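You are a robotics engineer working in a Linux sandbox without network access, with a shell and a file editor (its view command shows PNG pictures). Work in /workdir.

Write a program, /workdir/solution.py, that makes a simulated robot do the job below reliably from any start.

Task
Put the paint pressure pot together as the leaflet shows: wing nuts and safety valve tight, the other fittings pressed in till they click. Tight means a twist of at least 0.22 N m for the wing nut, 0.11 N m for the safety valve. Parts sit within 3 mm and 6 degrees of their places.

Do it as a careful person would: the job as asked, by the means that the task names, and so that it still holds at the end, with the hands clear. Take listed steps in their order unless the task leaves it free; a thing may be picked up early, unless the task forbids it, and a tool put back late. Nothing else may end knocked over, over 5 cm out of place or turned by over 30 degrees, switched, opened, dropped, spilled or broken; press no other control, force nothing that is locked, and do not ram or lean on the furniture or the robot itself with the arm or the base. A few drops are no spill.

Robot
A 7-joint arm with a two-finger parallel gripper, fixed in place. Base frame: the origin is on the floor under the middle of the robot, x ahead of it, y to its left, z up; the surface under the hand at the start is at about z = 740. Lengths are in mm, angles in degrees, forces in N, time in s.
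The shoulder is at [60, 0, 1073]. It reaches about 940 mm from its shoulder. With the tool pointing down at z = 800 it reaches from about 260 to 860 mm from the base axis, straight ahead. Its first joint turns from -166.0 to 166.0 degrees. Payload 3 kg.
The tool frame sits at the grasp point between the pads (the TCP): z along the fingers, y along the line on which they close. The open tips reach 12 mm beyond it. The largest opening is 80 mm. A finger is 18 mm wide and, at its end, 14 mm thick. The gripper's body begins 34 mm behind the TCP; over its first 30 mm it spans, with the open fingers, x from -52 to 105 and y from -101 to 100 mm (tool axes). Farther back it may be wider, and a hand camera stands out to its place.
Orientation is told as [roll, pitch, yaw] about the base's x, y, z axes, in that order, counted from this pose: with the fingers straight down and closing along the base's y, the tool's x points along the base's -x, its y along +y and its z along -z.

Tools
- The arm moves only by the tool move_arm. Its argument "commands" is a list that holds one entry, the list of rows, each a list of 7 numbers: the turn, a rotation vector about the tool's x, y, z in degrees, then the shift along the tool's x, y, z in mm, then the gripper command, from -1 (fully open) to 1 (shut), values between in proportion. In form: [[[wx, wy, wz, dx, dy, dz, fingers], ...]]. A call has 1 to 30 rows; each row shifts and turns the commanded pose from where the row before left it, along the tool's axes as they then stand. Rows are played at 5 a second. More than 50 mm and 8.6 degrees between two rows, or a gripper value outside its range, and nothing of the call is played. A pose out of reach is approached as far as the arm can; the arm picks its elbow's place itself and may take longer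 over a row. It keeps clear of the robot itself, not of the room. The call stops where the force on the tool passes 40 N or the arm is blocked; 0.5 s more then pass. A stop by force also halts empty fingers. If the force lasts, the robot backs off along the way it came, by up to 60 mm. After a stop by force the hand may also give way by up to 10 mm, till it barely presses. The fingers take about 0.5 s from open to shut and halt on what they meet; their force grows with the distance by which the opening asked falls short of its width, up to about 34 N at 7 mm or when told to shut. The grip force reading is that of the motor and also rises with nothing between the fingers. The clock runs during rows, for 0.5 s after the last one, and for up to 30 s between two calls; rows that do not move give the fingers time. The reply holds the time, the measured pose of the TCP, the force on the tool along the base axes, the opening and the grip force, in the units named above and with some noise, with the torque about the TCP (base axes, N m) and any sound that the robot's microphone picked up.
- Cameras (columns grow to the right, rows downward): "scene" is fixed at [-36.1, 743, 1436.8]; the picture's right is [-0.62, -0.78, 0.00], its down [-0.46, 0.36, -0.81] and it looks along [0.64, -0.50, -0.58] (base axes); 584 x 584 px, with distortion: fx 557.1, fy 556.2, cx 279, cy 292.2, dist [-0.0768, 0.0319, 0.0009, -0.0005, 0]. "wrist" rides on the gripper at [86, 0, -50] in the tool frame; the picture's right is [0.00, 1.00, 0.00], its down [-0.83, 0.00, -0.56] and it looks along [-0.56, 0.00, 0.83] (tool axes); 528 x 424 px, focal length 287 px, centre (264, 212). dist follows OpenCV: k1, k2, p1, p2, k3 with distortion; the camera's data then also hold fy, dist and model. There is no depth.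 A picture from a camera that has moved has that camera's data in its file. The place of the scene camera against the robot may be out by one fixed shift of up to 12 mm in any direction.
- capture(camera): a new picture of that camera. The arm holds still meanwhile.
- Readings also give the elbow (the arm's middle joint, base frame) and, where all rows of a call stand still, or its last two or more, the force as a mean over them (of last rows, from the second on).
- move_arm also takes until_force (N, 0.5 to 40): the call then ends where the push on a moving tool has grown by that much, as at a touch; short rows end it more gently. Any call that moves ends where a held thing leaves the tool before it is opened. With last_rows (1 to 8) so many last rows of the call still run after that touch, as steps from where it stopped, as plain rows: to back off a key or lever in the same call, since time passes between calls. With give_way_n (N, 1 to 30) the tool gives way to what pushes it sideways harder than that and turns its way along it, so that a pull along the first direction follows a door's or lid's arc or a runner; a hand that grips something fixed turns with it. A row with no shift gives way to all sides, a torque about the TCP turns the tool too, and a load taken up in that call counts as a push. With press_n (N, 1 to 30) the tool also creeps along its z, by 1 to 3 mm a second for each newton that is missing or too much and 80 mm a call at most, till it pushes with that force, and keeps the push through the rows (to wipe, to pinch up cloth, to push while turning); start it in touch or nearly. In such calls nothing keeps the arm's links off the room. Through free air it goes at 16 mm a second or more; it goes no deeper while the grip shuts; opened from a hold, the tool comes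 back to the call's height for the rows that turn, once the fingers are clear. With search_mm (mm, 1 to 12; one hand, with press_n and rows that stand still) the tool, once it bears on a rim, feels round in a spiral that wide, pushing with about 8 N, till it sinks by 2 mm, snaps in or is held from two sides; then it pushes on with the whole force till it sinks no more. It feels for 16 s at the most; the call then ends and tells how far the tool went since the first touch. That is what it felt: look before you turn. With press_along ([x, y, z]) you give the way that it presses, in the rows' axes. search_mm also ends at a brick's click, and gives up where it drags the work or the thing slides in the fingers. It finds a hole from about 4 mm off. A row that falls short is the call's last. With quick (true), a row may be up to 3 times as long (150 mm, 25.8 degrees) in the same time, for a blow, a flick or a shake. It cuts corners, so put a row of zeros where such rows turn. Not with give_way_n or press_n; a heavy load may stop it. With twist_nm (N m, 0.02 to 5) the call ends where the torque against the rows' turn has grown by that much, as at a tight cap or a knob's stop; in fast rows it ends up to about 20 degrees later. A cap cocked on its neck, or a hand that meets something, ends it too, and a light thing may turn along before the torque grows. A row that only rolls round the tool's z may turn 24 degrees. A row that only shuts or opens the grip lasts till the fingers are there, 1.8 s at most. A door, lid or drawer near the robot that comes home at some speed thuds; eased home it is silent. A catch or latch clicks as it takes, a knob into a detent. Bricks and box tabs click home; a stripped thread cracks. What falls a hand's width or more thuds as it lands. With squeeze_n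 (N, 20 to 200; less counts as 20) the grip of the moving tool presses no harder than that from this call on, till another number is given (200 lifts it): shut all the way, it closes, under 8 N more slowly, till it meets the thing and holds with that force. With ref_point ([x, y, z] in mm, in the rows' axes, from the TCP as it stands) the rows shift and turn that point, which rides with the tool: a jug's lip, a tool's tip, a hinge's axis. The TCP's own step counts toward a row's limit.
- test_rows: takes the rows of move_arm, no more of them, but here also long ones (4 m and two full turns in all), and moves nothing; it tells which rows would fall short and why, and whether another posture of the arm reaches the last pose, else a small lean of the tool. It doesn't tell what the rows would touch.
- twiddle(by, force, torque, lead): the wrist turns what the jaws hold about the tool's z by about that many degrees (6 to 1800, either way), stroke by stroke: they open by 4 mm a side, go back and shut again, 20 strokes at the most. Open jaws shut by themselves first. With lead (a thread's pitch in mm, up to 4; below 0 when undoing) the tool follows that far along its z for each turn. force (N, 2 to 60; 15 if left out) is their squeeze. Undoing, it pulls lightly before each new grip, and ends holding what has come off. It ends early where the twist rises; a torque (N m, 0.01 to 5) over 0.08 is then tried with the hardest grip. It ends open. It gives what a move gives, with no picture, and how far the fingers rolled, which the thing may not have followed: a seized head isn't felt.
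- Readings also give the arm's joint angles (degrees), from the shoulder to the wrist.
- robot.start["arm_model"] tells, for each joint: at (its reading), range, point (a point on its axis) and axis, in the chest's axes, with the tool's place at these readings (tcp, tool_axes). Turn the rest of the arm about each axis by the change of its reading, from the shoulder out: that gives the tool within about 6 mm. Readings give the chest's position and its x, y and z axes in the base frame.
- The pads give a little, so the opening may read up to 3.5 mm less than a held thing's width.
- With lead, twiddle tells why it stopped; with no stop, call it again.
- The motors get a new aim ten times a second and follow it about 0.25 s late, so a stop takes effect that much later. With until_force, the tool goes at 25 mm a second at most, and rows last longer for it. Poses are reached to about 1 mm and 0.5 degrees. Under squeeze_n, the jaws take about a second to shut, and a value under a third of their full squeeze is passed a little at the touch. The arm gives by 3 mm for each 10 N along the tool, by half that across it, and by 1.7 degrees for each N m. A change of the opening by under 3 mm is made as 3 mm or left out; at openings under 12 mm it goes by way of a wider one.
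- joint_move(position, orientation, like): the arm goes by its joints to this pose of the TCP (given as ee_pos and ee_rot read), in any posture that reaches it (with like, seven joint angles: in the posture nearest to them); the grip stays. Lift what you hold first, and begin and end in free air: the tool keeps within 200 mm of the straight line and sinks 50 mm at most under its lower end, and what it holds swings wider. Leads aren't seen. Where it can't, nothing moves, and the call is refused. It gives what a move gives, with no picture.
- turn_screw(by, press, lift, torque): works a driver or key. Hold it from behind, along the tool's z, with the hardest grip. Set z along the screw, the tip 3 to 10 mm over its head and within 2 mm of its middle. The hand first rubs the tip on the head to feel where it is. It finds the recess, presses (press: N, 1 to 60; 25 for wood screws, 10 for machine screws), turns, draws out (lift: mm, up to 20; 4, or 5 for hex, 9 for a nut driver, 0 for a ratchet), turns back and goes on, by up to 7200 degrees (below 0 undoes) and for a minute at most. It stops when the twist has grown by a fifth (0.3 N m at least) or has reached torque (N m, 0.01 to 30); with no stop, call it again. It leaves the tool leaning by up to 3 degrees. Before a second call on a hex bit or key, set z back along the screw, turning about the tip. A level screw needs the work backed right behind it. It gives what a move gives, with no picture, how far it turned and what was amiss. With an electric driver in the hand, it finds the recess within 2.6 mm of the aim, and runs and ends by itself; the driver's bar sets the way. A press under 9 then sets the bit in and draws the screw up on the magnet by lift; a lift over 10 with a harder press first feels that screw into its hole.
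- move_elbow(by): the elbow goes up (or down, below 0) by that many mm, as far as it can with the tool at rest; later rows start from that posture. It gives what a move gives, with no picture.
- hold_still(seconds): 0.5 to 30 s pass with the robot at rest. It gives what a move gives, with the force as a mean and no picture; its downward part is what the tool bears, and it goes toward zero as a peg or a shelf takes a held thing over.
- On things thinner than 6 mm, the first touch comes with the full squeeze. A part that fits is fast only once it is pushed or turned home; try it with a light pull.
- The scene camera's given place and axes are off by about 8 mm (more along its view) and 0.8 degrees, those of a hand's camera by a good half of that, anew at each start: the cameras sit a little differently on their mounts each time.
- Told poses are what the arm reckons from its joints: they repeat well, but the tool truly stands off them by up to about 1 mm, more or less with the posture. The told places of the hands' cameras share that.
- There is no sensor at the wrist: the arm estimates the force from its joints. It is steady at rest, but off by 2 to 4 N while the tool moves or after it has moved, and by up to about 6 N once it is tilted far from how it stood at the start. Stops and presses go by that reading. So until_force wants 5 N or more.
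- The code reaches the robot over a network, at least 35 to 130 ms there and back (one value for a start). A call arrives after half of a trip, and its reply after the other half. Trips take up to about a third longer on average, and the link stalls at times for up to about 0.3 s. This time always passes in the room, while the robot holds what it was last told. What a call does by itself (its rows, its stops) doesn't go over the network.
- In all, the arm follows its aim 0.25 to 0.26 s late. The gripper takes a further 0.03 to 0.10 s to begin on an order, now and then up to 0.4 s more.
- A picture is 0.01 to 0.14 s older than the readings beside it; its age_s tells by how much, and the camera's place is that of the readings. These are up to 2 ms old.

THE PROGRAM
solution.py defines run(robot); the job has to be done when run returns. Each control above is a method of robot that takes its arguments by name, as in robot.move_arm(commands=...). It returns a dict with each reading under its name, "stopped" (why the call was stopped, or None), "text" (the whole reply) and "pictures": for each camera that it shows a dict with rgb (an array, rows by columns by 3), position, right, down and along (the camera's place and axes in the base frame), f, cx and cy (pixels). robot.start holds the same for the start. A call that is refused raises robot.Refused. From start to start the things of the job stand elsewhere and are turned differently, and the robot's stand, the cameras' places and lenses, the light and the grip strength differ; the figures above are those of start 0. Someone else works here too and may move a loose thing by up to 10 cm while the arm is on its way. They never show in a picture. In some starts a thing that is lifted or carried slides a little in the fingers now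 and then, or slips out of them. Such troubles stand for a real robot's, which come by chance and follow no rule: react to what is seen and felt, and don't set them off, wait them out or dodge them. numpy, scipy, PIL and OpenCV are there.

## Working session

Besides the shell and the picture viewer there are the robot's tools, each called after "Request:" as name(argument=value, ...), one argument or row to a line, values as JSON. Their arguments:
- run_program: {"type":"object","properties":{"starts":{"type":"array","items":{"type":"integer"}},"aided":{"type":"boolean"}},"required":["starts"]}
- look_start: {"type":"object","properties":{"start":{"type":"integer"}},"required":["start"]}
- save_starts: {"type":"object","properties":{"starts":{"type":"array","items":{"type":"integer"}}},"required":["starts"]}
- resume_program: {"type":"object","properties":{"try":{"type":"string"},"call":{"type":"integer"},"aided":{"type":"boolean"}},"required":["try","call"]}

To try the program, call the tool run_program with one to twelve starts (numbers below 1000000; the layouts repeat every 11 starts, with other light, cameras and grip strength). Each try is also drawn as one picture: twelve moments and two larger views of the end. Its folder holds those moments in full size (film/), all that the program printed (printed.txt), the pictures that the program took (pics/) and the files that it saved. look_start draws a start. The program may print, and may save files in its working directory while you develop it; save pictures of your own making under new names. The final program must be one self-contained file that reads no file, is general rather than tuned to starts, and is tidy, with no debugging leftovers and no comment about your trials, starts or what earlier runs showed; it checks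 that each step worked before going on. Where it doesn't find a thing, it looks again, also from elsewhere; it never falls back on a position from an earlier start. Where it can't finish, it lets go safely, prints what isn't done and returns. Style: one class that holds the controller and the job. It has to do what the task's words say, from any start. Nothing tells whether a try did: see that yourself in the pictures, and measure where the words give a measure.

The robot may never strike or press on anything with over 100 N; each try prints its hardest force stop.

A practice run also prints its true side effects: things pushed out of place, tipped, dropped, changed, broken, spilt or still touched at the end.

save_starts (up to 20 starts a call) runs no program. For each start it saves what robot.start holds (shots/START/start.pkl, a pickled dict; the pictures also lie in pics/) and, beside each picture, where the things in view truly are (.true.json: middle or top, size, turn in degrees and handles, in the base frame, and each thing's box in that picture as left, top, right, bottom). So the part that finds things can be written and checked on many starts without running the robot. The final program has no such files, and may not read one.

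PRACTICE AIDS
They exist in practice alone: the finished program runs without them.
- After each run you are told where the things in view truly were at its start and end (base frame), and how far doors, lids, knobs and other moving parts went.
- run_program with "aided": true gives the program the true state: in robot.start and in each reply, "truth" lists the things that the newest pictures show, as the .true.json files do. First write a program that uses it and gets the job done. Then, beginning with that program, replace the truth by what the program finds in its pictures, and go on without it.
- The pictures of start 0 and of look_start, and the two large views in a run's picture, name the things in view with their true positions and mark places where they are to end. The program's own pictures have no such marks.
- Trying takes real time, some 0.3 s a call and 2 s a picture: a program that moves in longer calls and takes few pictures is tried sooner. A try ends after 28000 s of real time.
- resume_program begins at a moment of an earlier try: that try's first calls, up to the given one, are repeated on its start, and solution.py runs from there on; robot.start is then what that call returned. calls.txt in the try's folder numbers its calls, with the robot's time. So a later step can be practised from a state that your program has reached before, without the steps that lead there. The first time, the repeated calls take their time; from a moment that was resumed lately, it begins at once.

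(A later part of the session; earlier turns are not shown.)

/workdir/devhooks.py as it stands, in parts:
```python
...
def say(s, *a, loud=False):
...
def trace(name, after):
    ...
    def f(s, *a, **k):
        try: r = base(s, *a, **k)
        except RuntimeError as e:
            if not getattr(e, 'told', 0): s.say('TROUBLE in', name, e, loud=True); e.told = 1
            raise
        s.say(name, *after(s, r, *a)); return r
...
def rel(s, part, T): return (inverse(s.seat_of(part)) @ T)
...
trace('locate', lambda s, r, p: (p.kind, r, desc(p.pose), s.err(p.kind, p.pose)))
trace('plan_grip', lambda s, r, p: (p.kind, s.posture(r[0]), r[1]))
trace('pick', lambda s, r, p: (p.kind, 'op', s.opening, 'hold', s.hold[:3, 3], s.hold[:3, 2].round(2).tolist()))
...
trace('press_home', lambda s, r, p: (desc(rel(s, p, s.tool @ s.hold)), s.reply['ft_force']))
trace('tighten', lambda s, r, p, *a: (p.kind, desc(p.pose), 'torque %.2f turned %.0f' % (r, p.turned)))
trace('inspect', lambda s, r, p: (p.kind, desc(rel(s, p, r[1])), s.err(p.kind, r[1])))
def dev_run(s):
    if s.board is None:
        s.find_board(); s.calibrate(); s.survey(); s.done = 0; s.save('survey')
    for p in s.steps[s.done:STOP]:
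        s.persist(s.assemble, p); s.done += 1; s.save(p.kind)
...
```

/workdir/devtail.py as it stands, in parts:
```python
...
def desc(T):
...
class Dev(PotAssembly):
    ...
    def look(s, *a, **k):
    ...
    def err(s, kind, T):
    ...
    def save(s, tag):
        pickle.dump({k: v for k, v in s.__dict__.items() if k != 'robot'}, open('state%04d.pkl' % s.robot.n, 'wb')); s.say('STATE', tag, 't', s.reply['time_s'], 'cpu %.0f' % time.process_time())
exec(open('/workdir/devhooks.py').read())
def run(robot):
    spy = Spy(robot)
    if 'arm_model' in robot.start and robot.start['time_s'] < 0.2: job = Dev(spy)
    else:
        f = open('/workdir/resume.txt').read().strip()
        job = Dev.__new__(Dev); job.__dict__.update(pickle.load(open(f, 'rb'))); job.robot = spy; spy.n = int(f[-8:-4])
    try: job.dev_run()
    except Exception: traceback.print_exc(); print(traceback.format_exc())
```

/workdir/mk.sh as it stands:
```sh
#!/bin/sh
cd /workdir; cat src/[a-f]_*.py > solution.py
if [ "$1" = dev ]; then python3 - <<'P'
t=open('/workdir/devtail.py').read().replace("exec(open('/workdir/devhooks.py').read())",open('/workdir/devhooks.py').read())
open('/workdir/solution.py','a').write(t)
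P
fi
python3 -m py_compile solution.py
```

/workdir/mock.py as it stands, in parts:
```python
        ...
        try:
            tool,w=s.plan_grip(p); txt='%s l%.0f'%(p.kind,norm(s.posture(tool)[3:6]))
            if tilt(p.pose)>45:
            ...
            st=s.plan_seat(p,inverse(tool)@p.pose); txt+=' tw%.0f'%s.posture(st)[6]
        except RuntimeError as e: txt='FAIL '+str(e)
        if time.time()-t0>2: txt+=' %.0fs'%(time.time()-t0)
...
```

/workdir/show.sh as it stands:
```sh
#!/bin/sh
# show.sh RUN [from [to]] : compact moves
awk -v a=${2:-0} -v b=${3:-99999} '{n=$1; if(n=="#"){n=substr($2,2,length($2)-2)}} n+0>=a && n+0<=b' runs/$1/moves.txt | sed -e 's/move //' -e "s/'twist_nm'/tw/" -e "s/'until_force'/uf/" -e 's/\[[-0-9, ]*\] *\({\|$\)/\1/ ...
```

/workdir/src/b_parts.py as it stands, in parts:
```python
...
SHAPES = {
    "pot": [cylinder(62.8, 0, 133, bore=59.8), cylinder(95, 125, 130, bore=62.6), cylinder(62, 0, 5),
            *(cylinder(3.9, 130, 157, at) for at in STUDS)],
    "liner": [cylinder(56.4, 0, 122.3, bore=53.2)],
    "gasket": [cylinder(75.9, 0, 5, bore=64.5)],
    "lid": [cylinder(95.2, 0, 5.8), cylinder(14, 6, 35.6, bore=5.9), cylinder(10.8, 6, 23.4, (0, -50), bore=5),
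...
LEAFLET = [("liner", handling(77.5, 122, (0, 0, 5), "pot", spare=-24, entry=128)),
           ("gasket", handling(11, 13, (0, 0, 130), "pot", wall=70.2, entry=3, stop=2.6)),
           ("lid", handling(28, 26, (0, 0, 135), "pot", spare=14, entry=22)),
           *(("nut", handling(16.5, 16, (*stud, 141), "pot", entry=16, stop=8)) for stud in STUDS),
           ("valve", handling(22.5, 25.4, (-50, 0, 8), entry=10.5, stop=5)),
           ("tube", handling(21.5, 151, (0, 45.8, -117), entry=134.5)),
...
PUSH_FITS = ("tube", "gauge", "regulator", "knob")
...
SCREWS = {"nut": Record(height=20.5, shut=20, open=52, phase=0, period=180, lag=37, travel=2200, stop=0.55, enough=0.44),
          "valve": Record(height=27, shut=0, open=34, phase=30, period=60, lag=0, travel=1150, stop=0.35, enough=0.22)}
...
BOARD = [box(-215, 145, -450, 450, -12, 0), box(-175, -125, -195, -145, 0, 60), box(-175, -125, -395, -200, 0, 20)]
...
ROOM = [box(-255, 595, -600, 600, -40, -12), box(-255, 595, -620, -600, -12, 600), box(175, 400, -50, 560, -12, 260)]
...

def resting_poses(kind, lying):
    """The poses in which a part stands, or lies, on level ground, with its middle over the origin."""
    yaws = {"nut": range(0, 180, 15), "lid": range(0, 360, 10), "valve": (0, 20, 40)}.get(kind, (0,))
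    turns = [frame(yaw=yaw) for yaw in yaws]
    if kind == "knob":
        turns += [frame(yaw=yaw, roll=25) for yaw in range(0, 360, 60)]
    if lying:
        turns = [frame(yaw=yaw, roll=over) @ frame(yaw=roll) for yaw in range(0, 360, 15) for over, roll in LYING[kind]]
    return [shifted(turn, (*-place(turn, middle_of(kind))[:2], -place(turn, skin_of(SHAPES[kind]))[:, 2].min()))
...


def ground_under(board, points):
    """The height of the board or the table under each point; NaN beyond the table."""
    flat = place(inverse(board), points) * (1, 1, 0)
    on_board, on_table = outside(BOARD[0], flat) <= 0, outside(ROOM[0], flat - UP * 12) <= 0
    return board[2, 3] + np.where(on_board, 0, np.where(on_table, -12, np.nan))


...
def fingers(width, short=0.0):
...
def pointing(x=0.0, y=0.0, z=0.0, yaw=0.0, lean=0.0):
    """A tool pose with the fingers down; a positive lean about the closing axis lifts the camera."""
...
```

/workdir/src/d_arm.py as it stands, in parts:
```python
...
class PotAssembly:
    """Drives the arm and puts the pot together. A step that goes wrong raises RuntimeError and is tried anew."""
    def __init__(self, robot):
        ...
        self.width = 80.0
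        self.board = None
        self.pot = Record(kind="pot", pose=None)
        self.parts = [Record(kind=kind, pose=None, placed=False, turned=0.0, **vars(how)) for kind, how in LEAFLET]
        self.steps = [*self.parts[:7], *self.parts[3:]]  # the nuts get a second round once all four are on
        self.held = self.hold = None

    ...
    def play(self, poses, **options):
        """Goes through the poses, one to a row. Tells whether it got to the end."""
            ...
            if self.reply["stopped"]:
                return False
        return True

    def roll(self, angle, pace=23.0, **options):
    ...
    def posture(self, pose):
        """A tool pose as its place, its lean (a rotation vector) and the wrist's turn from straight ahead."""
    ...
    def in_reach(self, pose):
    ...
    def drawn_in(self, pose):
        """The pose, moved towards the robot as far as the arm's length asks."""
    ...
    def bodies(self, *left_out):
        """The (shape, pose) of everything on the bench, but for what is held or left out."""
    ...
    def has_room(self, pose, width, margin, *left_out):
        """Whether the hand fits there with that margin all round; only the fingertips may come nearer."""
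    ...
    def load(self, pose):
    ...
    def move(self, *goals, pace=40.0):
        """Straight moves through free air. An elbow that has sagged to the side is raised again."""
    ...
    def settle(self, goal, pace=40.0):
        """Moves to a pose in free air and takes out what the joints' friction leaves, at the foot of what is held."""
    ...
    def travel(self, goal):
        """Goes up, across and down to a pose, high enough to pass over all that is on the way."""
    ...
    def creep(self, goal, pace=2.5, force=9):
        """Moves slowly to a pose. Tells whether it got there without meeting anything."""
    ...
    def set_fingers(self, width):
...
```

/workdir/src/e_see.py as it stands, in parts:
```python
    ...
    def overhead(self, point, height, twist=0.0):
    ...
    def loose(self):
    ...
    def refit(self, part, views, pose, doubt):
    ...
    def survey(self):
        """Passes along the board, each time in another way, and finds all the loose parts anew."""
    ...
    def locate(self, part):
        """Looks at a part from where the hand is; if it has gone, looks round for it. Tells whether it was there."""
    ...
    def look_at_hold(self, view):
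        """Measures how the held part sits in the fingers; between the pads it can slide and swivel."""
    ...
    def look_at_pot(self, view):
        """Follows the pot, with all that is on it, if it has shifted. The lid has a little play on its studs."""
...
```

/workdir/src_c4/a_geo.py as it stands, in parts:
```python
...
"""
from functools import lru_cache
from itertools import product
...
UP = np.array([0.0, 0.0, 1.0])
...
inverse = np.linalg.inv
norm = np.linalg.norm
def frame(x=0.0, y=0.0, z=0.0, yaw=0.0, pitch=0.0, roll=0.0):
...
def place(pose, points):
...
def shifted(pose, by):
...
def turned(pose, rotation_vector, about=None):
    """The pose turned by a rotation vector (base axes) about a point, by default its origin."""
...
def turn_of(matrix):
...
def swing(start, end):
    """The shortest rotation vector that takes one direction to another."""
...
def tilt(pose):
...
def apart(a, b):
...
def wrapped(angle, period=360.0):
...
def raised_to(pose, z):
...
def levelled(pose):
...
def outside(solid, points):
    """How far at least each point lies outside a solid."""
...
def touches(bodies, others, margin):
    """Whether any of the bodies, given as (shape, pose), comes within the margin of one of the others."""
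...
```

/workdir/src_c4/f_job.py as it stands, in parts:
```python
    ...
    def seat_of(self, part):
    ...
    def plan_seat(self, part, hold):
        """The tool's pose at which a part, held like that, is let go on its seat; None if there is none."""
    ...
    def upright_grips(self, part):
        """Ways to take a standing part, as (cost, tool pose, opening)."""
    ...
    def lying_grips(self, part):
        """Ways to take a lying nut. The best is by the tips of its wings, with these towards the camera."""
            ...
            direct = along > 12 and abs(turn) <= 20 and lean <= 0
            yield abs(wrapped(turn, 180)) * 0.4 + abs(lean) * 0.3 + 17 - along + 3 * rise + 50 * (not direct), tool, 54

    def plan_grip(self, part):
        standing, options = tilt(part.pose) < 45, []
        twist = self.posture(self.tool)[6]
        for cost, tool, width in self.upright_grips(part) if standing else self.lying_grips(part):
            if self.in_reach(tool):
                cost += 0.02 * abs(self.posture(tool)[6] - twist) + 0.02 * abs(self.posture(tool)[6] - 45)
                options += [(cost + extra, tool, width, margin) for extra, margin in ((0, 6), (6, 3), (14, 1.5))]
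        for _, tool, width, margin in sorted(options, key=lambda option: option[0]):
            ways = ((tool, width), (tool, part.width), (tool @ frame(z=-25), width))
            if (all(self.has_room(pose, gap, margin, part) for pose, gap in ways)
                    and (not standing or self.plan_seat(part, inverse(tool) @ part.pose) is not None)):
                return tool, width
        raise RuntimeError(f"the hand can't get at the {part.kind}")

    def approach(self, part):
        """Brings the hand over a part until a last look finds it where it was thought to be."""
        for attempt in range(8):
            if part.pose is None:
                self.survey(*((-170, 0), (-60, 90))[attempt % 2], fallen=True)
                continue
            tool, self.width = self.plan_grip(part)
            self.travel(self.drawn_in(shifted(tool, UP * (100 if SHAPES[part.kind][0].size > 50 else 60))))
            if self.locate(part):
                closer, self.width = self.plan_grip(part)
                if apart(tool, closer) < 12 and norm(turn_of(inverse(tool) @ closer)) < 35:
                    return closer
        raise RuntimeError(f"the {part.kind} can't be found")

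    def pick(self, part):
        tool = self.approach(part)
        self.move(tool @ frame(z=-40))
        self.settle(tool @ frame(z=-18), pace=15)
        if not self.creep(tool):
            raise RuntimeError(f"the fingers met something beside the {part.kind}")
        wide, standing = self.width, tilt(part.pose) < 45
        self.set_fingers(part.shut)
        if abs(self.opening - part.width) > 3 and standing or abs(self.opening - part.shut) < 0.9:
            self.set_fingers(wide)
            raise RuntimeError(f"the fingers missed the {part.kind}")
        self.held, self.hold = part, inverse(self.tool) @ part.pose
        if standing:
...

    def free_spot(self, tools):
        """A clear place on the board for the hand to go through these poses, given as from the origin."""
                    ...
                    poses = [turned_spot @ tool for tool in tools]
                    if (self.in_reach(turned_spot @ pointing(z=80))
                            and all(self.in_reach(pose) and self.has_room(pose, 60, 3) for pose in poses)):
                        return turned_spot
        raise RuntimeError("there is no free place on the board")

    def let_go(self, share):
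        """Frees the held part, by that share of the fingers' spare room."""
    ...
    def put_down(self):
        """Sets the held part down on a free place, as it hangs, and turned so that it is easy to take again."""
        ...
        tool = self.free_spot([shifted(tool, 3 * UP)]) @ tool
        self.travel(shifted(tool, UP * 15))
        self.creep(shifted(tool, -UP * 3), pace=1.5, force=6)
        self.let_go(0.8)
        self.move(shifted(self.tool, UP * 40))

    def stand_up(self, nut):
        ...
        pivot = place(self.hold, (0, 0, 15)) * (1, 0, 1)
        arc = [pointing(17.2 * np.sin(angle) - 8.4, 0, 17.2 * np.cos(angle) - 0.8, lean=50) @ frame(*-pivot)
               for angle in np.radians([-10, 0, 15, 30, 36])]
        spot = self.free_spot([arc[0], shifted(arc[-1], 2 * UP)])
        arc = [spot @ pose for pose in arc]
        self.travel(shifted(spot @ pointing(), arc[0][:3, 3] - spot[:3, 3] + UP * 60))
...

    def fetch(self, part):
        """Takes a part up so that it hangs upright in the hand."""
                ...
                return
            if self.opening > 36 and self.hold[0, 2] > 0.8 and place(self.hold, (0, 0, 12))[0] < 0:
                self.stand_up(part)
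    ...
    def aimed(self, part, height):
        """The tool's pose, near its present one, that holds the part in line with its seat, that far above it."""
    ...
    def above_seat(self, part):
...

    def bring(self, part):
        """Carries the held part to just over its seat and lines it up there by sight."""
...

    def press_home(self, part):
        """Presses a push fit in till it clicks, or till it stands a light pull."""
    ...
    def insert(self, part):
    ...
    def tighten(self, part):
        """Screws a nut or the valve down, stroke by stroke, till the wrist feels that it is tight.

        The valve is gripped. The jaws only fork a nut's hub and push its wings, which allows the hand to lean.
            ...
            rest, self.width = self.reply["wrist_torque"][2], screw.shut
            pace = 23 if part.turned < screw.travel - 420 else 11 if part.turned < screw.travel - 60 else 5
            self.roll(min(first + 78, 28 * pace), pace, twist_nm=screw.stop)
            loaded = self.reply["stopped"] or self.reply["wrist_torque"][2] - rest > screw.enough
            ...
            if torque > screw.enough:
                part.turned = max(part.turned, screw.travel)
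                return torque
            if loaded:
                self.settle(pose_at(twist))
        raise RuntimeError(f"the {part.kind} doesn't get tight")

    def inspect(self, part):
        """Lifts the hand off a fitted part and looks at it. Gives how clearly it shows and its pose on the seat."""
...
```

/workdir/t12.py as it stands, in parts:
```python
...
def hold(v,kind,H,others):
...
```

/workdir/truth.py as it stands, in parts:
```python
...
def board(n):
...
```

```bash
cd /workdir; python3 - <<'E'
def sub(f,a,b,n=1):
    s=open(f).read(); assert s.count(a)>=1,(f,a); open(f,'w').write(s.replace(a,b) if n==0 else s.replace(a,b,n))
B='src/b_parts.py'
sub(B,'''    """The height of the board or the table under each point; NaN beyond the table."""
    flat = place(inverse(board), points) * (1, 1, 0)
    on_board, on_table = outside(BOARD[0], flat) <= 0, outside(ROOM[0], flat - UP * 12) <= 0
    return board[2, 3] + np.where(on_board, 0, np.where(on_table, -12, np.nan))
''','''    """The height of the closed pot, the board or the table under each point; NaN beyond the table."""
    flat = place(inverse(board), points) * (1, 1, 0)
    over = [norm(flat, axis=1) < 95, outside(BOARD[0], flat) <= 0, outside(ROOM[0], flat - UP * 12) <= 0]
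    return board[2, 3] + np.select(over, [141, 0, -12], np.nan)
''')
D='src/d_arm.py'
sub(D,'''        self.parts = [Record(kind=kind, pose=None, placed=False, turned=0.0, **vars(how)) for kind, how in LEAFLET]
''','''        self.parts = [Record(kind=kind, pose=None, taken=False, placed=False, done=False, turned=0.0, **vars(how))
                      for kind, how in LEAFLET]
''')
sub(D,'''        self.board = None
''','''        self.board = None
        self.surveys = 0
''')
J='src/f_job.py'
sub(J,'''            yield abs(wrapped(turn, 180)) * 0.4 + abs(lean) * 0.3 + 17 - along + 3 * rise + 50 * (not direct), tool, 54
''','''            cost = 0.4 * abs(wrapped(turn, 180)) + 0.3 * abs(lean) - along + 3 * rise + (40 if direct else 90)
            yield cost, tool, 54
''')
s=open(J).read()
a=s.index('    def plan_grip'); b=s.index('    def free_spot')
s=s[:a]+'''    def plan_grip(self, part):
        """The best way to take a part that leaves the hand room, as (cost, tool pose, opening)."""
        standing, options = tilt(part.pose) < 45, []
        twist = self.posture(self.tool)[6]
        for cost, tool, width in self.upright_grips(part) if standing else self.lying_grips(part):
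            if self.in_reach(tool):
                cost += 0.02 * abs(self.posture(tool)[6] - twist) + 0.02 * abs(self.posture(tool)[6] - 45)
                options += [(cost + extra, tool, width, margin) for extra, margin in ((0, 6), (6, 3), (14, 1.5))]
        for cost, tool, width, margin in sorted(options, key=lambda option: option[0]):
            ways = ((tool, width), (tool, part.width), (tool @ frame(z=-25), width))
            if (all(self.has_room(pose, gap, margin, part) for pose, gap in ways)
                    and (not standing or self.plan_seat(part, inverse(tool) @ part.pose) is not None)):
                return cost, tool, width
        return np.inf, None, None

    def choose(self, part):
        """Of like parts, this step gets the one that is easiest to take."""
        likes = [other for other in self.loose() if other.kind == part.kind and other.pose is not None]
        if len(likes) > 1:
            easiest = min(likes, key=lambda other: self.plan_grip(other)[0])
            part.pose, easiest.pose = easiest.pose, part.pose

    def approach(self, part):
        """Brings the hand over a part until a last look finds it where it was thought to be."""
        for _ in range(8):
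            if part.pose is None:
                self.survey()
                continue
            self.choose(part)
            _, tool, width = self.plan_grip(part)
            if tool is None:
                self.travel(self.overhead(part.pose[:3, 3], part.pose[2, 3] + part.grip + 110))
            else:
                self.width = width
                self.travel(self.drawn_in(shifted(tool, UP * (100 if SHAPES[part.kind][0].size > 50 else 60))))
            if self.locate(part):
                _, closer, width = self.plan_grip(part)
                if closer is None:
                    raise RuntimeError(f"the hand can't get at the {part.kind}")
                if tool is not None and apart(tool, closer) < 12 and norm(turn_of(inverse(tool) @ closer)) < 35:
                    return closer, width
        raise RuntimeError(f"the {part.kind} can't be found")

    def pick(self, part):
        """Grips a part and lifts it. For one that lies low, the fingertips go right down onto the ground."""
        tool, wide = self.approach(part)
        standing, self.width = tilt(part.pose) < 45, wide
        self.move(tool @ frame(z=-40))
        self.settle(tool @ frame(z=-18), pace=15)
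        if not self.creep(tool) and apart(self.tool, tool) > 2.5:
            raise RuntimeError(f"the fingers met something beside the {part.kind}")
        if touches([(fingers(round(wide)), tool)], self.bodies(part), 1.5):
            self.creep(shifted(tool, -UP * 4), pace=1, force=5)
        self.set_fingers(part.shut)
        if abs(self.opening - part.width) > 3 if standing else self.opening < 8:
            self.set_fingers(wide)
            raise RuntimeError(f"the fingers missed the {part.kind}")
        self.held, self.hold, part.taken = part, inverse(self.tool) @ part.pose, True
        if standing:
            self.hold = turned(self.hold, swing(self.hold[:3, 2], self.hold[:3, 2] * (1, 0, 1)), (0, 0, 0))
            self.hold[1, 3] = np.sign(self.hold[1, 3]) * part.wall
        if not self.creep(shifted(self.tool, UP * 20), pace=5, force=18):
            self.let_go(0.4)
            raise RuntimeError(f"the {part.kind} doesn't come free")

'''+s[b:]
open(J,'w').write(s)
sub(J,'''                    if (self.in_reach(turned_spot @ pointing(z=80))
                            and all(self.in_reach(pose) and self.has_room(pose, 60, 3) for pose in poses)):
''','''                    if (self.in_reach(turned_spot @ pointing(z=80))
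                            and all(self.in_reach(pose) and self.has_room(pose, 60, 3) for pose in poses)
                            and not touches(self.load(shifted(poses[0], UP * 6)), self.bodies(), 5)):
''')
sub(J,'''        self.travel(shifted(tool, UP * 15))
        self.creep(shifted(tool, -UP * 3), pace=1.5, force=6)
        self.let_go(0.8)
        self.move(shifted(self.tool, UP * 40))
''','''        self.travel(shifted(tool, UP * 30))
        self.creep(shifted(tool, -UP * 3), pace=1.5, force=6)
        self.let_go(0.8)
        self.move(shifted(self.tool, UP * 40))

    def set_aside(self):
        """Empties the hand: a part goes back to where it stood if it can, else onto a free place."""
        part = self.held
        if part.kind != "nut" and tilt(part.pose) < 45:
            home = Record(**{**vars(part), "on": part.kind, "seat": (0, 0, 0)})
            with suppress(RuntimeError):
                self.bring(home)
                self.lower(home)
                self.let_go(0.8)
            self.back_off()
        if self.held:
            self.put_down()
''')
sub(J,'''        arc = [pointing(17.2 * np.sin(angle) - 8.4, 0, 17.2 * np.cos(angle) - 0.8, lean=50) @ frame(*-pivot)
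               for angle in np.radians([-10, 0, 15, 30, 36])]
        spot = self.free_spot([arc[0], shifted(arc[-1], 2 * UP)])
''','''        arc = [pointing(17.2 * np.sin(angle) - 8.4, 0, 17.2 * np.cos(angle) - 0.8, lean=50) @ frame(*-pivot)
               for angle in np.linspace(np.radians(-10) - np.arcsin(self.hold[2, 2]), np.radians(36), 5)]
        spot = self.free_spot([raised_to(pose, max(pose[2, 3], 16.5)) for pose in (arc[0], arc[-1])])
''')
sub(J,'self.hold[0, 2] > 0.8','self.hold[0, 2] > 0.75')
s=open(J).read()
a=s.index('    def bring'); b=s.index('    def press_home')
s=s[:a]+'''    def line_up(self, part, height):
        """Brings the held part in line with its seat by sight, and looks again after a large correction."""
        for _ in range(3):
            view = self.look()
            self.look_at_hold(view)
            self.look_at_pot(view)
            self.settle(self.aimed(part, height), pace=5)
            if norm((self.tool @ self.hold - view.tool @ self.hold)[:2, 3]) < 2.5:
                return

    def bring(self, part):
        """Carries the held part to just over its seat."""
        self.look_at_hold(self.look())
        tool = self.plan_seat(part, self.hold)
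        if tool is None:
            raise RuntimeError(f"the {part.kind} can't be fitted as it is held")
        self.travel(shifted(tool, UP * (part.entry - part.stop + 12)))
        self.line_up(part, part.entry + 4)

    def lower(self, part):
        """Lowers the held part till it is home, feeling for the hole if it comes to rest on the rim."""
        for radius in (3, 5, None):
            if self.above_seat(part) > part.entry:
                self.creep(self.aimed(part, part.stop if part.entry < 50 else part.entry - 12), pace=2, force=7)
            if part.stop + 8 < self.above_seat(part) < part.entry - 5:
                if self.creep(shifted(self.tool, UP * (part.stop + 6 - self.above_seat(part))), pace=5):
                    if part.kind == "liner":
                        self.line_up(part, 4)
                    self.creep(shifted(self.tool, UP * (part.stop - self.above_seat(part))), pace=2)
            if self.above_seat(part) < part.stop + 3.5:
                return
            if radius is None or part.wall:
                raise RuntimeError(f"the {part.kind} doesn't go in")
            self.play([self.tool] * 3, press_n=5, search_mm=radius)

'''+s[b:]
a=s.index('    def inspect')
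s=s[:a]+'''    def sight(self, part):
        """Where a fitted part shows, as told from its seat; None if it doesn't show clearly."""
        view = self.look()
        self.look_at_pot(view)
        yaws = {"nut": (0, -15, 15), "valve": (0, -20, 20)}.get(part.kind, (0,))
        score, pose = max((self.refit(part, [view], part.pose @ frame(yaw=yaw), (2, 2, 2, 1, 1, 5)) for yaw in yaws),
                          key=lambda pair: pair[0])
        return inverse(self.seat_of(part)) @ pose if score > 0.4 else None

    def inspect(self, part):
        """Lifts the hand off a fitted part and looks whether it sits right, from a second side if in doubt."""
        self.move(self.drawn_in(shifted(self.tool, UP * 55)), pace=20)
        off = self.sight(part)
        if off is None or not sits_right(part.kind, off):
            twist = self.posture(self.tool)[6]
            self.travel(self.overhead(part.pose[:3, 3], self.tool[2, 3] + 10, twist + (90 if twist < 45 else -90)))
            off = self.sight(part)
        if off is None:
            raise RuntimeError(f"the {part.kind} doesn't show on its seat")
        part.pose = self.seat_of(part) @ off
        if not sits_right(part.kind, off):
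            part.placed = part.kind in SCREWS
            raise RuntimeError(f"the {part.kind} doesn't sit right")
        part.pose = raised_to(levelled(part.pose), self.seat_of(part)[2, 3])

    # ------------------------------------------------------------ the job

    def assemble(self, part):
        part.done = False
        if not part.placed:
            if self.held is not part:
                self.fetch(part)
            self.insert(part)
        if part.kind in SCREWS:
            self.tighten(part)
        self.inspect(part)
        part.done = True

    def back_off(self):
        """Gets the hand off whatever it may be touching."""
        if not self.held and self.reply["gripper_force"] > 5:
            self.set_fingers(self.opening + 12)
        self.creep(self.drawn_in(shifted(self.tool, UP * 40)), pace=5, force=15)

    def persist(self, step, *arguments):
        """Tries a step till it works. Every other new try starts afresh, with an empty hand or a new survey."""
        for attempt in range(7):
            try:
                if attempt:
                    self.back_off()
                if attempt in (2, 4, 6) and self.board is not None:
                    self.set_aside() if self.held else self.survey()
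                return step(*arguments)
            except (RuntimeError, self.robot.Refused) as trouble:
                print(f"Trouble: {trouble}")
        raise RuntimeError("a step failed again and again")

    def withdraw(self):
        """Leaves the hand empty and well clear of the work."""
        if self.held:
            self.set_aside()
        self.move(self.drawn_in(raised_to(self.tool, max(self.tool[2, 3], 1060))))

    def run(self):
        with suppress(RuntimeError):
            self.persist(self.calibrate)
            self.persist(self.survey)
            for part in self.steps:
                self.persist(self.assemble, part)
        with suppress(RuntimeError):
            self.persist(self.withdraw)
        left = [part.kind for part in self.parts if not part.done]
        print(f"Not done: {', '.join(left)}." if left else "The pot is put together.")


def run(robot):
    PotAssembly(robot).run()
'''
open(J,'w').write(s)
sub('src/a_geo.py','from functools import','from contextlib import suppress\nfrom functools import')
sub(B,'''def resting_poses(''','''def sits_right(kind, off):
    """Whether a part that shows at this pose, told from its seat, is home. Large parts are measured more finely."""
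    if SHAPES[kind][0].size > 50:
        return norm(off[:2, 3]) < 2.5 and off[2, 3] + 70 * np.sin(np.radians(tilt(off))) < 1.8
    return norm(off[:2, 3]) < 3 and off[2, 3] < 2.5 and tilt(off) < 6


def resting_poses(''')
E
python3 - <<'E'
s=open('/workdir/devhooks.py').read()
s=s.replace("trace('plan_grip', lambda s, r, p: (p.kind, s.posture(r[0]), r[1]))","trace('plan_grip', lambda s, r, p: (p.kind, '%.0f' % r[0], r[1] is not None and s.posture(r[1]), r[2]))")
s=s.replace("trace('inspect', lambda s, r, p: (p.kind, desc(rel(s, p, r[1])), s.err(p.kind, r[1])))","trace('sight', lambda s, r, p: (p.kind, desc(r), s.err(p.kind, None if r is None else s.seat_of(p) @ r)))\ntrace('inspect', lambda s, r, p: (p.kind,))\ntrace('set_aside', lambda s, r: ())")
a=s.index('def dev_run')
s=s[:a]+'''_assemble = PotAssembly.assemble
def assemble(s, p):
    _assemble(s, p); s.steps = s.steps[1:]; s.save(p.kind)
Dev.assemble = assemble
def dev_run(s):
    if s.board is not None: s.calibrate = lambda: None; s.survey_ = True
    s.run()
Dev.dev_run = dev_run
def persist(s, step, *a):
    if s.__dict__.pop('calibrate', None): return
    if s.__dict__.pop('survey_', None): return
    PotAssembly.persist(s, step, *a)
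    if step.__name__ == 'f' and not a and s.surveys == 1 and not any(p.taken for p in s.parts): s.save('survey')
Dev.persist = persist
'''
s=s.replace("s.say('TROUBLE in', name, e, loud=True)","s.say('TROUBLE in', name, e)")
open('/workdir/devhooks.py','w').write(s)
s=open('/workdir/devtail.py').read()
s=s.replace("traceback.print_exc(); print(traceback.format_exc())","print(traceback.format_exc()[-900:])")
open('/workdir/devtail.py','w').write(s)
s=open('/workdir/mock.py').read()
s=s.replace("tool,w=s.plan_grip(p)","_,tool,w=s.plan_grip(p)").replace("except RuntimeError as e","except (RuntimeError,TypeError) as e").replace("'FAIL '+str(e)","'FAIL '+p.kind")
open('/workdir/mock.py','w').write(s)
E
./mk.sh dev; python3 mock.py 0 2 10
```

```text
0 liner l0 tw62; gasket l0 tw18; lid l0 tw32; nut l0 direct l0 tw41; nut l0 direct l0 tw43; nut l0 direct l0 tw42; nut l0 direct l0 tw34; valve l0 tw36; tube l0 tw49; gauge l0 tw47; regulator l0 tw47; knob l0 tw47
2 liner l4 tw71; gasket l0 tw31; lid l0 tw41; nut l0 RELAY l0 tw41; nut l0 direct l0 tw41; nut l0 direct l0 tw41; nut l0 direct l0 tw42; valve l0 tw46; tube l0 tw43; gauge l0 tw45; regulator l0 tw46; knob l0 tw41
10 liner l8 tw73; gasket l0 tw23; lid l16 tw53; nut l0 direct l0 tw47; nut l0 direct l4 tw27; nut l0 direct l0 tw47; nut l0 RELAY l8 tw19; valve l0 tw37; tube l0 tw49; gauge l0 tw42; regulator l0 tw43; knob l0 tw48
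```

```bash
cd /workdir; python3 - <<'E'
def sub(f,a,b,n=1):
    s=open(f).read(); assert s.count(a)>=1,(f,a); open(f,'w').write(s.replace(a,b) if n==0 else s.replace(a,b,n))
J='src/f_job.py'
sub(J,'''        self.move(self.drawn_in(shifted(self.tool, UP * 55)), pace=20)
        off = self.sight(part)
        if off is None or not sits_right(part.kind, off):
            twist = self.posture(self.tool)[6]
            self.travel(self.overhead(part.pose[:3, 3], self.tool[2, 3] + 10, twist + (90 if twist < 45 else -90)))
            off = self.sight(part)
        if off is None:
            raise RuntimeError(f"the {part.kind} doesn't show on its seat")
        part.pose = self.seat_of(part) @ off
        if not sits_right(part.kind, off):
            part.placed = part.kind in SCREWS
            raise RuntimeError(f"the {part.kind} doesn't sit right")
        part.pose = raised_to(levelled(part.pose), self.seat_of(part)[2, 3])
''','''        self.move(self.drawn_in(shifted(self.tool, UP * 55)), pace=20)
        off = self.sight(part)
        if off is None or not sits_right(part.kind, off):
            twist = self.posture(self.tool)[6]
            self.travel(self.overhead(part.pose[:3, 3], self.tool[2, 3] + 10, twist + (90 if twist < 45 else -90)))
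            off = self.sight(part)
        if off is not None and sits_right(part.kind, off):
            part.pose = raised_to(levelled(self.seat_of(part) @ off), self.seat_of(part)[2, 3])
        elif not felt_home:
            part.placed = off is not None and part.kind in SCREWS
            part.pose = None if off is None else self.seat_of(part) @ off
            raise RuntimeError(f"the {part.kind} doesn't sit right")
''')
sub(J,'''    def inspect(self, part):
        """Lifts the hand off a fitted part and looks whether it sits right, from a second side if in doubt."""
''','''    def inspect(self, part, felt_home):
        """Lifts the hand off a fitted part and looks whether it sits right, from a second side if in doubt.

        A click, or tightness after the full run of the thread, counts for more than an unclear picture.
        """
''')
sub(J,'''        if part.kind in SCREWS:
            self.tighten(part)
        self.inspect(part)
        part.done = True
''','''        if part.kind in SCREWS:
            tight = self.tighten(part)
            self.inspect(part, tight and part.turned > 0.8 * SCREWS[part.kind].travel)
            if not tight:
                raise RuntimeError(f"the {part.kind} doesn't get tight")
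        else:
            self.inspect(part, part.kind in PUSH_FITS and self.clicked)
        part.done = True
''')
sub(J,'''                part.turned = max(part.turned, screw.travel)
                return torque
''','''                return True
''')
sub(J,'''        raise RuntimeError(f"the {part.kind} doesn't get tight")

    def sight''','''        return False

    def sight''')
sub(J,'''till the wrist feels that it is tight.
''','''till the wrist feels that it is tight. Tells whether it is.
''')
sub(J,'''            pace = 23 if part.turned < screw.travel - 420 else 11 if part.turned < screw.travel - 60 else 5
''','''            left = 0 if part.done else screw.travel - part.turned
            pace = 23 if left > 420 else 11 if left > 60 else 5
''')
sub(J,'''        part.done = False
        if not part.placed:''','''        if not part.placed:''')
sub(J,'''            part.placed = off is not None and part.kind in SCREWS
''','''            part.placed, part.done = off is not None and part.kind in SCREWS, False
''')
sub(J,'''            if not tight:
                raise''','''            if not tight:
                part.done = False
                raise''')
H='devhooks.py'
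sub(H,"'torque %.2f turned %.0f' % (r, p.turned)))","'tight %s turned %.0f' % (r, p.turned)))\ntrace('feel_twist', lambda s, r, *a: ('%.2f' % r,))")
sub(H,"trace('inspect', lambda s, r, p: (p.kind,))","trace('inspect', lambda s, r, p, *a: (p.kind,))")
E
cat > sum.sh <<'E'
#!/bin/sh
for r in "$@"; do echo "== $r $(grep STATE $r/log.txt | tail -1)"; grep 'TROUBLE\|put_down\|set_aside\|locate.*False\|survey .*None\|sight.*None' $r/log.txt | grep -v STATE | sed -e 's/ (true.*//' -e 's/  */ /g' | cut -c1-${W:-130} | head -${N:-12}
grep 'feel_twist\|tighten' $r/log.txt | awk '/feel/{printf "%s ",$3} /tighten/{printf "(%s) ",$NF} END{print ""}'
grep '] sight' $r/log.txt | grep -v None | sed -e 's/ ERR.*//' -e 's/^[^ ]* sight //' -e 's/ y.*//' -e 's/  */ /g' -e 's/\[ /[/' | awk '$1!="nut"{printf "%s; ",$0} END{print ""}'; done
E
./mk.sh dev
```

```text
(no output)
```

Request:
run_program(
  starts=[32,41],
  aided=true,
)

```text
start 32: the program ran to its end; ended at 2289 s after 805 calls; force stops 1, the hardest at 40 N; side effects: pp regulator on the floor; picture: runs/028_start32/film.png
truly, at the start (base frame, mm): pot liner middle [816.0, -305.0, 813.0], turned -109.0 degrees; lid gasket middle [846.0, -105.0, 766.0], turned -90.0 degrees; pot lid middle [821.0, 335.0, 782.0], turned -90.0 degrees; wing nut middle [665.0, 397.0, 760.0], turned 174.0 degrees; wing nut middle [704.0, 457.0, 760.0], turned -3.0 degrees; wing nut middle [635.0, 507.0, 760.0], turned 128.0 degrees; wing nut middle [652.0, 207.0, 760.0], turned 170.0 degrees; pickup tube middle [656.0, -75.0, 837.0], turned -90.0 degrees; air regulator middle [656.0, -140.0, 789.0], turned -90.0 degrees; regulator knob middle [631.0, 61.0, 763.0], turned -24.0 degrees; pressure gauge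 middle [654.0, -331.0, 773.0], turned -60.0 degrees; safety valve middle [656.0, -275.0, 785.0], turned -90.0 degrees; pressure pot middle [806.0, 95.0, 831.0], turned -90.0 degrees; paint pot board middle [771.0, 95.0, 776.0], turned -90.0 degrees
truly, at the end (base frame, mm): pot lid middle [805.0, 94.0, 905.0], turned -91.0 degrees; wing nut middle [746.0, 36.0, 904.0], turned -170.0 degrees; wing nut middle [863.0, 34.0, 904.0], turned 5.0 degrees; wing nut middle [865.0, 151.0, 904.0], turned -166.0 degrees; air regulator middle [230.0, -169.0, 18.0], turned 89.0 degrees; pressure gauge middle [804.0, 44.0, 918.0], turned -32.0 degrees; safety valve middle [755.0, 95.0, 919.0], turned -4.0 degrees
Trouble: the gasket can't be fitted as it is held
Trouble: the gasket can't be fitted as it is held
Trouble: the fingers missed the nut
Trouble: the fingers missed the nut
Trouble: the fingers missed the nut
Trouble: the regulator doesn't show in the fingers
Trouble: the regulator doesn't show in the fingers
Trouble: the regulator slipped out of the fingers
Trouble: the regulator can't be found
Trouble: the regulator can't be found
Trouble: the regulator can't be found
Trouble: the regulator can't be found
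Not done: regulator, knob.

start 41: the program ran to its end; ended at 1233 s after 328 calls; force stops 0; side effects: none; picture: runs/028_start41/film.png
truly, at the start (base frame, mm): pot liner middle [728.0, 199.0, 810.0], turned 2.0 degrees; lid gasket middle [531.0, 383.0, 766.0], turned -45.0 degrees; pot lid middle [202.0, 676.0, 782.0], turned -45.0 degrees; wing nut middle [90.0, 778.0, 760.0], turned 18.0 degrees; wing nut middle [-20.0, 613.0, 760.0], turned -31.0 degrees; wing nut middle [1.0, 710.0, 760.0], turned -39.0 degrees; wing nut middle [319.0, 324.0, 760.0], turned 171.0 degrees; pickup tube middle [375.0, 269.0, 837.0], turned -45.0 degrees; air regulator middle [421.0, 223.0, 789.0], turned -45.0 degrees; regulator knob middle [94.0, 479.0, 763.0], turned 165.0 degrees; pressure gauge middle [330.0, 208.0, 761.0], turned -38.0 degrees; safety valve middle [517.0, 128.0, 785.0], turned -45.0 degrees; pressure pot middle [361.0, 496.0, 831.0], turned -45.0 degrees
truly, at the end (base frame, mm): pot liner middle [359.0, 496.0, 818.0], turned 136.0 degrees; lid gasket middle [531.0, 383.0, 766.0], turned -45.0 degrees; pot lid middle [202.0, 676.0, 782.0], turned -45.0 degrees; wing nut middle [92.0, 779.0, 760.0], turned 18.0 degrees; wing nut middle [-18.0, 612.0, 760.0], turned -31.0 degrees; wing nut middle [3.0, 708.0, 760.0], turned -39.0 degrees; wing nut middle [322.0, 323.0, 760.0], turned 171.0 degrees; pickup tube middle [375.0, 269.0, 837.0], turned -45.0 degrees; regulator knob middle [94.0, 479.0, 763.0], turned 165.0 degrees; pressure gauge middle [330.0, 208.0, 761.0], turned -38.0 degrees; leaflet middle [473.0, 856.0, 873.0], turned -41.0 degrees; pressure pot middle [361.0, 496.0, 831.0], turned -45.0 degrees
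Trouble: the liner doesn't sit right
Trouble: the hand can't get at the liner
Trouble: the liner can't be found
Trouble: the liner can't be found
Trouble: the liner can't be found
Trouble: the liner can't be found
Trouble: the liner can't be found
Not done: liner, gasket, lid, nut, nut, nut, nut, valve, tube, gauge, regulator, knob.
```

```bash
cd /workdir; ./sum.sh runs/028_start32 runs/028_start41; echo; sed -n '/locate liner/,$p' runs/028_start41/log.txt | cut -c1-170 | head -32
```

```text
== runs/028_start32 [542] STATE gauge t 1163.3 cpu 166
[57] TROUBLE in bring the gasket can't be fitted as it is held
[59] TROUBLE in bring the gasket can't be fitted as it is held
[67] set_aside
[258] TROUBLE in pick the fingers missed the nut
[263] locate nut False [660.5 157.6 764. ] t122.8 y-23.3 ERR [-0.1 -1. -2.1]
[272] TROUBLE in pick the fingers missed the nut
[362] put_down
[372] TROUBLE in pick the fingers missed the nut
[377] locate nut False [672.9 336.2 752.7] t7.3 y-0.1 ERR [-0.3 -0.6 0.7]
[550] TROUBLE in look_at_hold the regulator doesn't show in the fingers
[552] TROUBLE in look_at_hold the regulator doesn't show in the fingers
[571] locate regulator False [ 597.7 -124.6 756. ] t85.1 y-90.1 ERR [336.7 44.4 740.7]
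0.61 (2206) 0.68 (2194) 0.73 (2202) 0.59 (2192) 1.11 (2220) 0.82 (2208) 1.06 (2213) 0.81 (2205) 0.41 (1098) 
liner [-1.5 -0.4 0. ] t0.1; gasket [0. 0.6 0. ] t0.2; lid [0.6 0.1 -0.1] t0.1; valve [0. 0.1 -0.4] t0.1; tube [0.9 1. -0.7] t0.1; gauge [-0. -0.1 -0.4] t0.1; 
== runs/028_start41 [25] STATE survey t 47.9 cpu 54
[48] TROUBLE in inspect the liner doesn't sit right
[51] TROUBLE in pick the hand can't get at the liner
[64] locate liner False [-45.7 730.7 805. ] t93.7 y-135.0 ERR [-447.9 277.9 -17. ]
[69] locate liner False [ 72.7 669.2 805. ] t88.5 y-135.0 ERR [-329.5 216.4 -11.4]
[75] locate liner False None 
[87] locate liner False [-12.3 751.3 813.8] t95.2 y45.0 ERR [-328.2 212.2 -9.7]
[94] locate liner False None 
[103] survey liner ([48.0, 326.0, 60.0], 89); gasket ([40.0, -200.0, 12.0], 0); lid ([15.0, 240.0, 12.0], 0); nut ([-175.0, 353.0,
[109] locate liner False None 
[109] TROUBLE in pick the liner can't be found
[118] survey liner ([-250.0, 500.0, 31.0], 88); gasket ([40.0, -200.0, 12.0], 0); lid ([15.0, 240.0, 13.0], 0); nut ([-92.0, 404.0
[123] locate liner False [-12.5 751. 813.9] t95.2 y45.1 ERR [-328.4 212. -9.7]

liner [-3.6 -0.9 2.2] t1.9; liner [3. 2.8 -2.1] t1.9; 

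[27] locate liner True [717.8 207.8 751.1] t11.7 y1.6 ERR [-1.5 -0.1  1. ] (true t12 y2.0)
[27] plan_grip liner 2 [735.2 190.1 870.6   8.4   8.2  -0.  -29.8] 53.5
[33] pick liner op 78.3 hold [ -0.8  -0.  121.6] [0.0, 0.0, -1.0]
[34] look_at_hold 0.76 [ -0.7  -0.6 121.8] [ 0.2 -0.3  0. ] ERR [-0.7  0.3  0. ] (true t12 y2.0)
[36] look_at_hold 0.65 [ -1.   -0.8 121.9] [ 0.3 -0.4  0. ] ERR [-1.1  0.  -0.4] (true t0 y136.0)
[36] look_at_pot [359.9 495.6 752. ] t0.0 y45.0 ERR [-1.1 -0.4 -0.5] (true t0 y-45.0)
[37] bring [ -0.5   0.2 131.9] t0.3 y90.2
[40] look_at_hold 0.79 [ -0.4  -0.6 121.9] [ 0.2 -0.2  0. ] ERR [-0.7 -0.2  0.2] (true t1 y136.0)
[40] look_at_pot [360.1 495.5 752. ] t0.0 y44.6 ERR [-0.9 -0.5 -0.5] (true t0 y-45.0)
[43] lower [-0.7  0.1  0.1] t0.2 y90.6 [1.1, -1.3, -0.3]
[46] look_at_pot [360.1 495.6 752. ] t0.0 y45.0 ERR [-0.9 -0.4 -0.5] (true t0 y-45.0)
[46] refit liner 0.51 [358.2 492.4 759.2] t1.9 y135.7
[46] sight liner [-3.6 -0.9  2.2] t1.9 y90.7 ERR [ 0.7 -2.3  2.3] (true t0 y136.0)
[48] look_at_pot [360.  495.9 752. ] t0.0 y45.1 ERR [-1.  -0.1 -0.5] (true t0 y-45.0)
[48] refit liner 0.52 [360.2 500.1 754.9] t1.9 y135.5
[48] sight liner [ 3.   2.8 -2.1] t1.9 y90.4 ERR [ 1.6  2.1 -2. ] (true t0 y136.0)
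[48] TROUBLE in inspect the liner doesn't sit right
[49] plan_grip liner 15 [360.2 500.1 876.9  -0.   -0.    0.  -13.5] 53.5
[51] refit liner 0.54 [359.4 503.1 754. ] t3.3 y135.6
[51] hunt liner [0.11, 0.1, 0.05, 0.0]
[51] locate liner True [359.4 503.1 754. ] t3.3 y135.6 ERR [ 1.2  3.7 -2.9] (true t0 y136.0)
[51] plan_grip liner inf False None
[51] TROUBLE in pick the hand can't get at the liner
[60] refit gasket 0.78 [529.8 382.2 764.3] t0.3 y45.0
[60] refit lid 0.81 [200.8 676.2 764.4] t0.1 y45.1
[60] refit valve 0.55 [515.7 128.  761.1] t0.3 y45.3
[60] refit tube 0.59 [375.3 269.3 751.6] t0.5 y45.0
[60] refit regulator 0.62 [420.7 223.8 758.7] t0.4 y45.0
[60] hunt liner [0.58, 0.58, 0.53, 0.53, 0.51, 0.51]
[60] hunt gauge [0.68, 0.68, 0.34, 0.33, 0.25, 0.25]
[60] hunt knob [0.82, 0.82, 0.82, 0.82, 0.81, 0.38]
[60] hunt nut [0.71, 0.7, 0.62, 0.61, 0.61, 0.61]
```

```bash
cd /workdir; n=$(grep -n 'STATE gauge' runs/028_start32/log.txt | cut -d: -f1); sed -n "$n,\$p" runs/028_start32/log.txt | cut -c1-170 | head -24; c=$(grep 'STATE gauge' runs/028_start32/log.txt | sed 's/^\[\([0-9]*\).*/\1/'); ./show.sh 028_start32 $c $((c+32)) | grep -v '^#'
```

```text
[542] STATE gauge t 1163.3 cpu 166
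[542] plan_grip regulator 1 [ 655.5 -141.5  792.5   -0.     0.     0.    73.4] 55.5
[544] refit regulator 0.67 [ 656.2 -140.4  757. ] t0.5 y-0.0
[544] locate regulator True [ 656.2 -140.4  757. ] t0.5 y-0.0 ERR [ 0.2 -0.6 -0.8] (true t0 y-90.0)
[544] plan_grip regulator 1 [ 656.2 -140.4  792.    -0.     0.     0.    73.2] 55.5
[549] pick regulator op 35.4 hold [-0.4  0.  35. ] [0.01, 0.0, -1.0]
[550] TROUBLE in look_at_hold the regulator doesn't show in the fingers
[552] TROUBLE in look_at_hold the regulator doesn't show in the fingers
[563] refit regulator 0.08 [ 654.4 -141.9  757.9] t0.1 y-0.0
[563] hunt regulator [0.44, 0.43, 0.42, 0.42, 0.42, 0.41]
[563] hunt knob [0.84, 0.84, 0.83, 0.58, 0.58, 0.57]
[563] survey regulator ([-268.0, -289.0, 8.0], 89); knob ([-175.0, -34.0, -1.0], 1);
[563] plan_grip regulator 35 [ 554.2 -194.9  762.4    0.    -0.     0.   191.7] 54
[566] refit regulator 0.12 [ 536.8 -196.7  761.2] t90.6 y89.7
[569] hunt regulator [0.29, 0.28, 0.28, 0.25, 0.22, 0.21]
[571] hunt regulator [0.5, 0.46, 0.45, 0.45, 0.37, 0.33]
[571] locate regulator False [ 597.7 -124.6  756. ] t85.1 y-90.1 ERR [336.7  44.4 740.7] (true t90 y89.0)
[571] plan_grip regulator 30 [ 580.8 -124.5  764.8    0.    -0.     0.     3.4] 54
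[573] refit regulator 0.03 [ 599.3 -125.1  756.5] t86.2 y-90.7
[575] hunt regulator [0.35, 0.26, 0.24, 0.23, 0.23, 0.22]
[577] hunt regulator [0.31, 0.31, 0.3, 0.28, 0.27, 0.25]
[577] locate regulator False None 
[585] refit regulator 0.06 [ 654.9 -138.6  757.9] t0.3 y-0.0
[585] hunt regulator [0.34, 0.34, 0.33, 0.33, 0.33, 0.32]
542 capture 
543 14  t 1167.3 [654.6, -140.3, 853.0] [0.2, 0.0, 59.6] F [-1.2, -1.6, 1.5] T [0.09, 0.08, -0.02] op 55.9 0.0 
544 capture 
545 2  t 1168.6 [655.2, -140.8, 831.9] [0.2, 0.0, 60.1] F [-1.2, -0.6, 0.3] T [0.11, 0.03, 0.01] op 55.9 0.0 
546 3  t 1169.8 [656.6, -140.0, 809.8] [0.2, 0.0, 60.1] F [-0.8, -0.8, 0.2] T [0.2, 0.0, -0.03] op 55.9 0.1 
547 8 {uf: 9} t 1172.0 [656.6, -140.9, 792.2] [-0.2, 0.2, 60.1] F [-2.6, -1.5, 2.8] T [0.17, -0.22, -0.05] op 55.9 0.0 
548 1  t 1173.5 [656.5, -140.8, 792.0] [-0.2, 0.2, 60.1] F [-1.8, -0.5, 2.5] T [0.11, -0.13, -0.05] op 35.4 27.9 
549 5 {uf: 18} t 1175.1 [656.1, -140.7, 812.1] [-0.2, 0.2, 60.1] F [-1.4, -2.0, -1.2] T [0.27, -0.06, -0.17] op 35.4 28.0 
550 capture 
551 9 {uf: 15} t 1178.2 [656.1, -140.9, 851.9] [-0.2, 0.2, 60.1] F [-1.8, -1.9, -0.3] T [0.2, -0.11, -0.16] op 35.4 28.3 
552 capture 
553 9 {uf: 15} t 1180.0 [656.1, -140.8, 868.4] [-0.3, 0.2, 59.6] F [-1.8, -1.3, 0.0] T [0.22, -0.09, -0.2] op 0.0 21.9 {'row 4: the held thing left the tool; the commanded pose is now t
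554 1  t 1181.0 [656.1, -140.8, 868.8] [-0.3, 0.2, 59.6] F [-1.3, -1.3, -0.3] T [0.2, -0.06, -0.2] op 12.0 0.0 {'heard': 'thud'}
555 9 {uf: 15} t 1183.5 [655.9, -140.3, 908.4] [-0.3, 0.2, 59.6] F [-1.5, -0.3, -0.9] T [0.14, -0.02, -0.22] op 12.0 0.0 
556 14  t 1186.9 [635.5, -296.8, 999.4] [-0.3, 0.1, -0.1] F [-0.8, -1.2, 0.8] T [0.21, 0.13, -0.12] op 12.0 0.1 
557 capture 
558 11  t 1189.9 [635.5, -36.9, 1001.3] [0.1, -0.1, -0.1] F [-1.5, -0.6, 0.6] T [0.15, -0.06, -0.12] op 12.0 0.1 
559 capture 
560 11  t 1193.0 [635.3, 223.2, 1000.8] [0.1, -0.1, 0.2] F [-1.7, -2.0, 2.6] T [0.22, -0.01, -0.11] op 12.0 0.1 
561 capture 
562 10  t 1195.8 [635.5, 483.2, 999.6] [-0.1, 0.2, 0.2] F [-0.7, -0.4, 1.8] T [0.05, -0.01, -0.08] op 12.0 0.0 
563 capture 
564 29  t 1232.6 [577.0, 8.8, 1000.4] [-0.1, -0.2, 123.2] F [-0.4, -1.2, -0.3] T [0.11, 0.18, -0.1] op 53.6 0.0 
565 18  t 1236.8 [553.1, -195.4, 823.3] [0.2, 0.2, 169.7] F [-0.6, -0.7, -0.4] T [0.12, 0.06, -0.05] op 53.6 0.0 
566 capture 
567 29  t 1243.6 [568.5, -194.4, 959.5] [0.0, 0.2, -21.2] F [-0.8, 0.7, 0.1] T [-0.04, 0.09, 0.03] op 53.6 0.0 
568 2  t 1244.6 [569.1, -195.5, 960.6] [0.0, 0.2, -20.9] F [-3.0, -0.4, 0.2] T [0.08, -0.1, 0.0] op 53.6 0.2 
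569 capture 
570 19  t 1252.6 [567.9, -194.8, 960.1] [-0.2, 0.0, 99.2] F [-1.5, -2.4, 1.0] T [0.26, 0.03, -0.16] op 53.6 0.0 
571 capture 
572 22  t 1261.0 [580.8, -124.6, 824.5] [-0.3, -0.1, -10.0] F [-1.6, -0.8, 0.4] T [0.14, -0.03, -0.09] op 53.6 0.0 
573 capture 
574 7  t 1263.2 [566.6, -125.0, 960.6] [0.3, -0.1, -13.6] F [-0.6, -2.2, 2.2] T [0.31, 0.12, -0.08] op 53.6 0.0 
```

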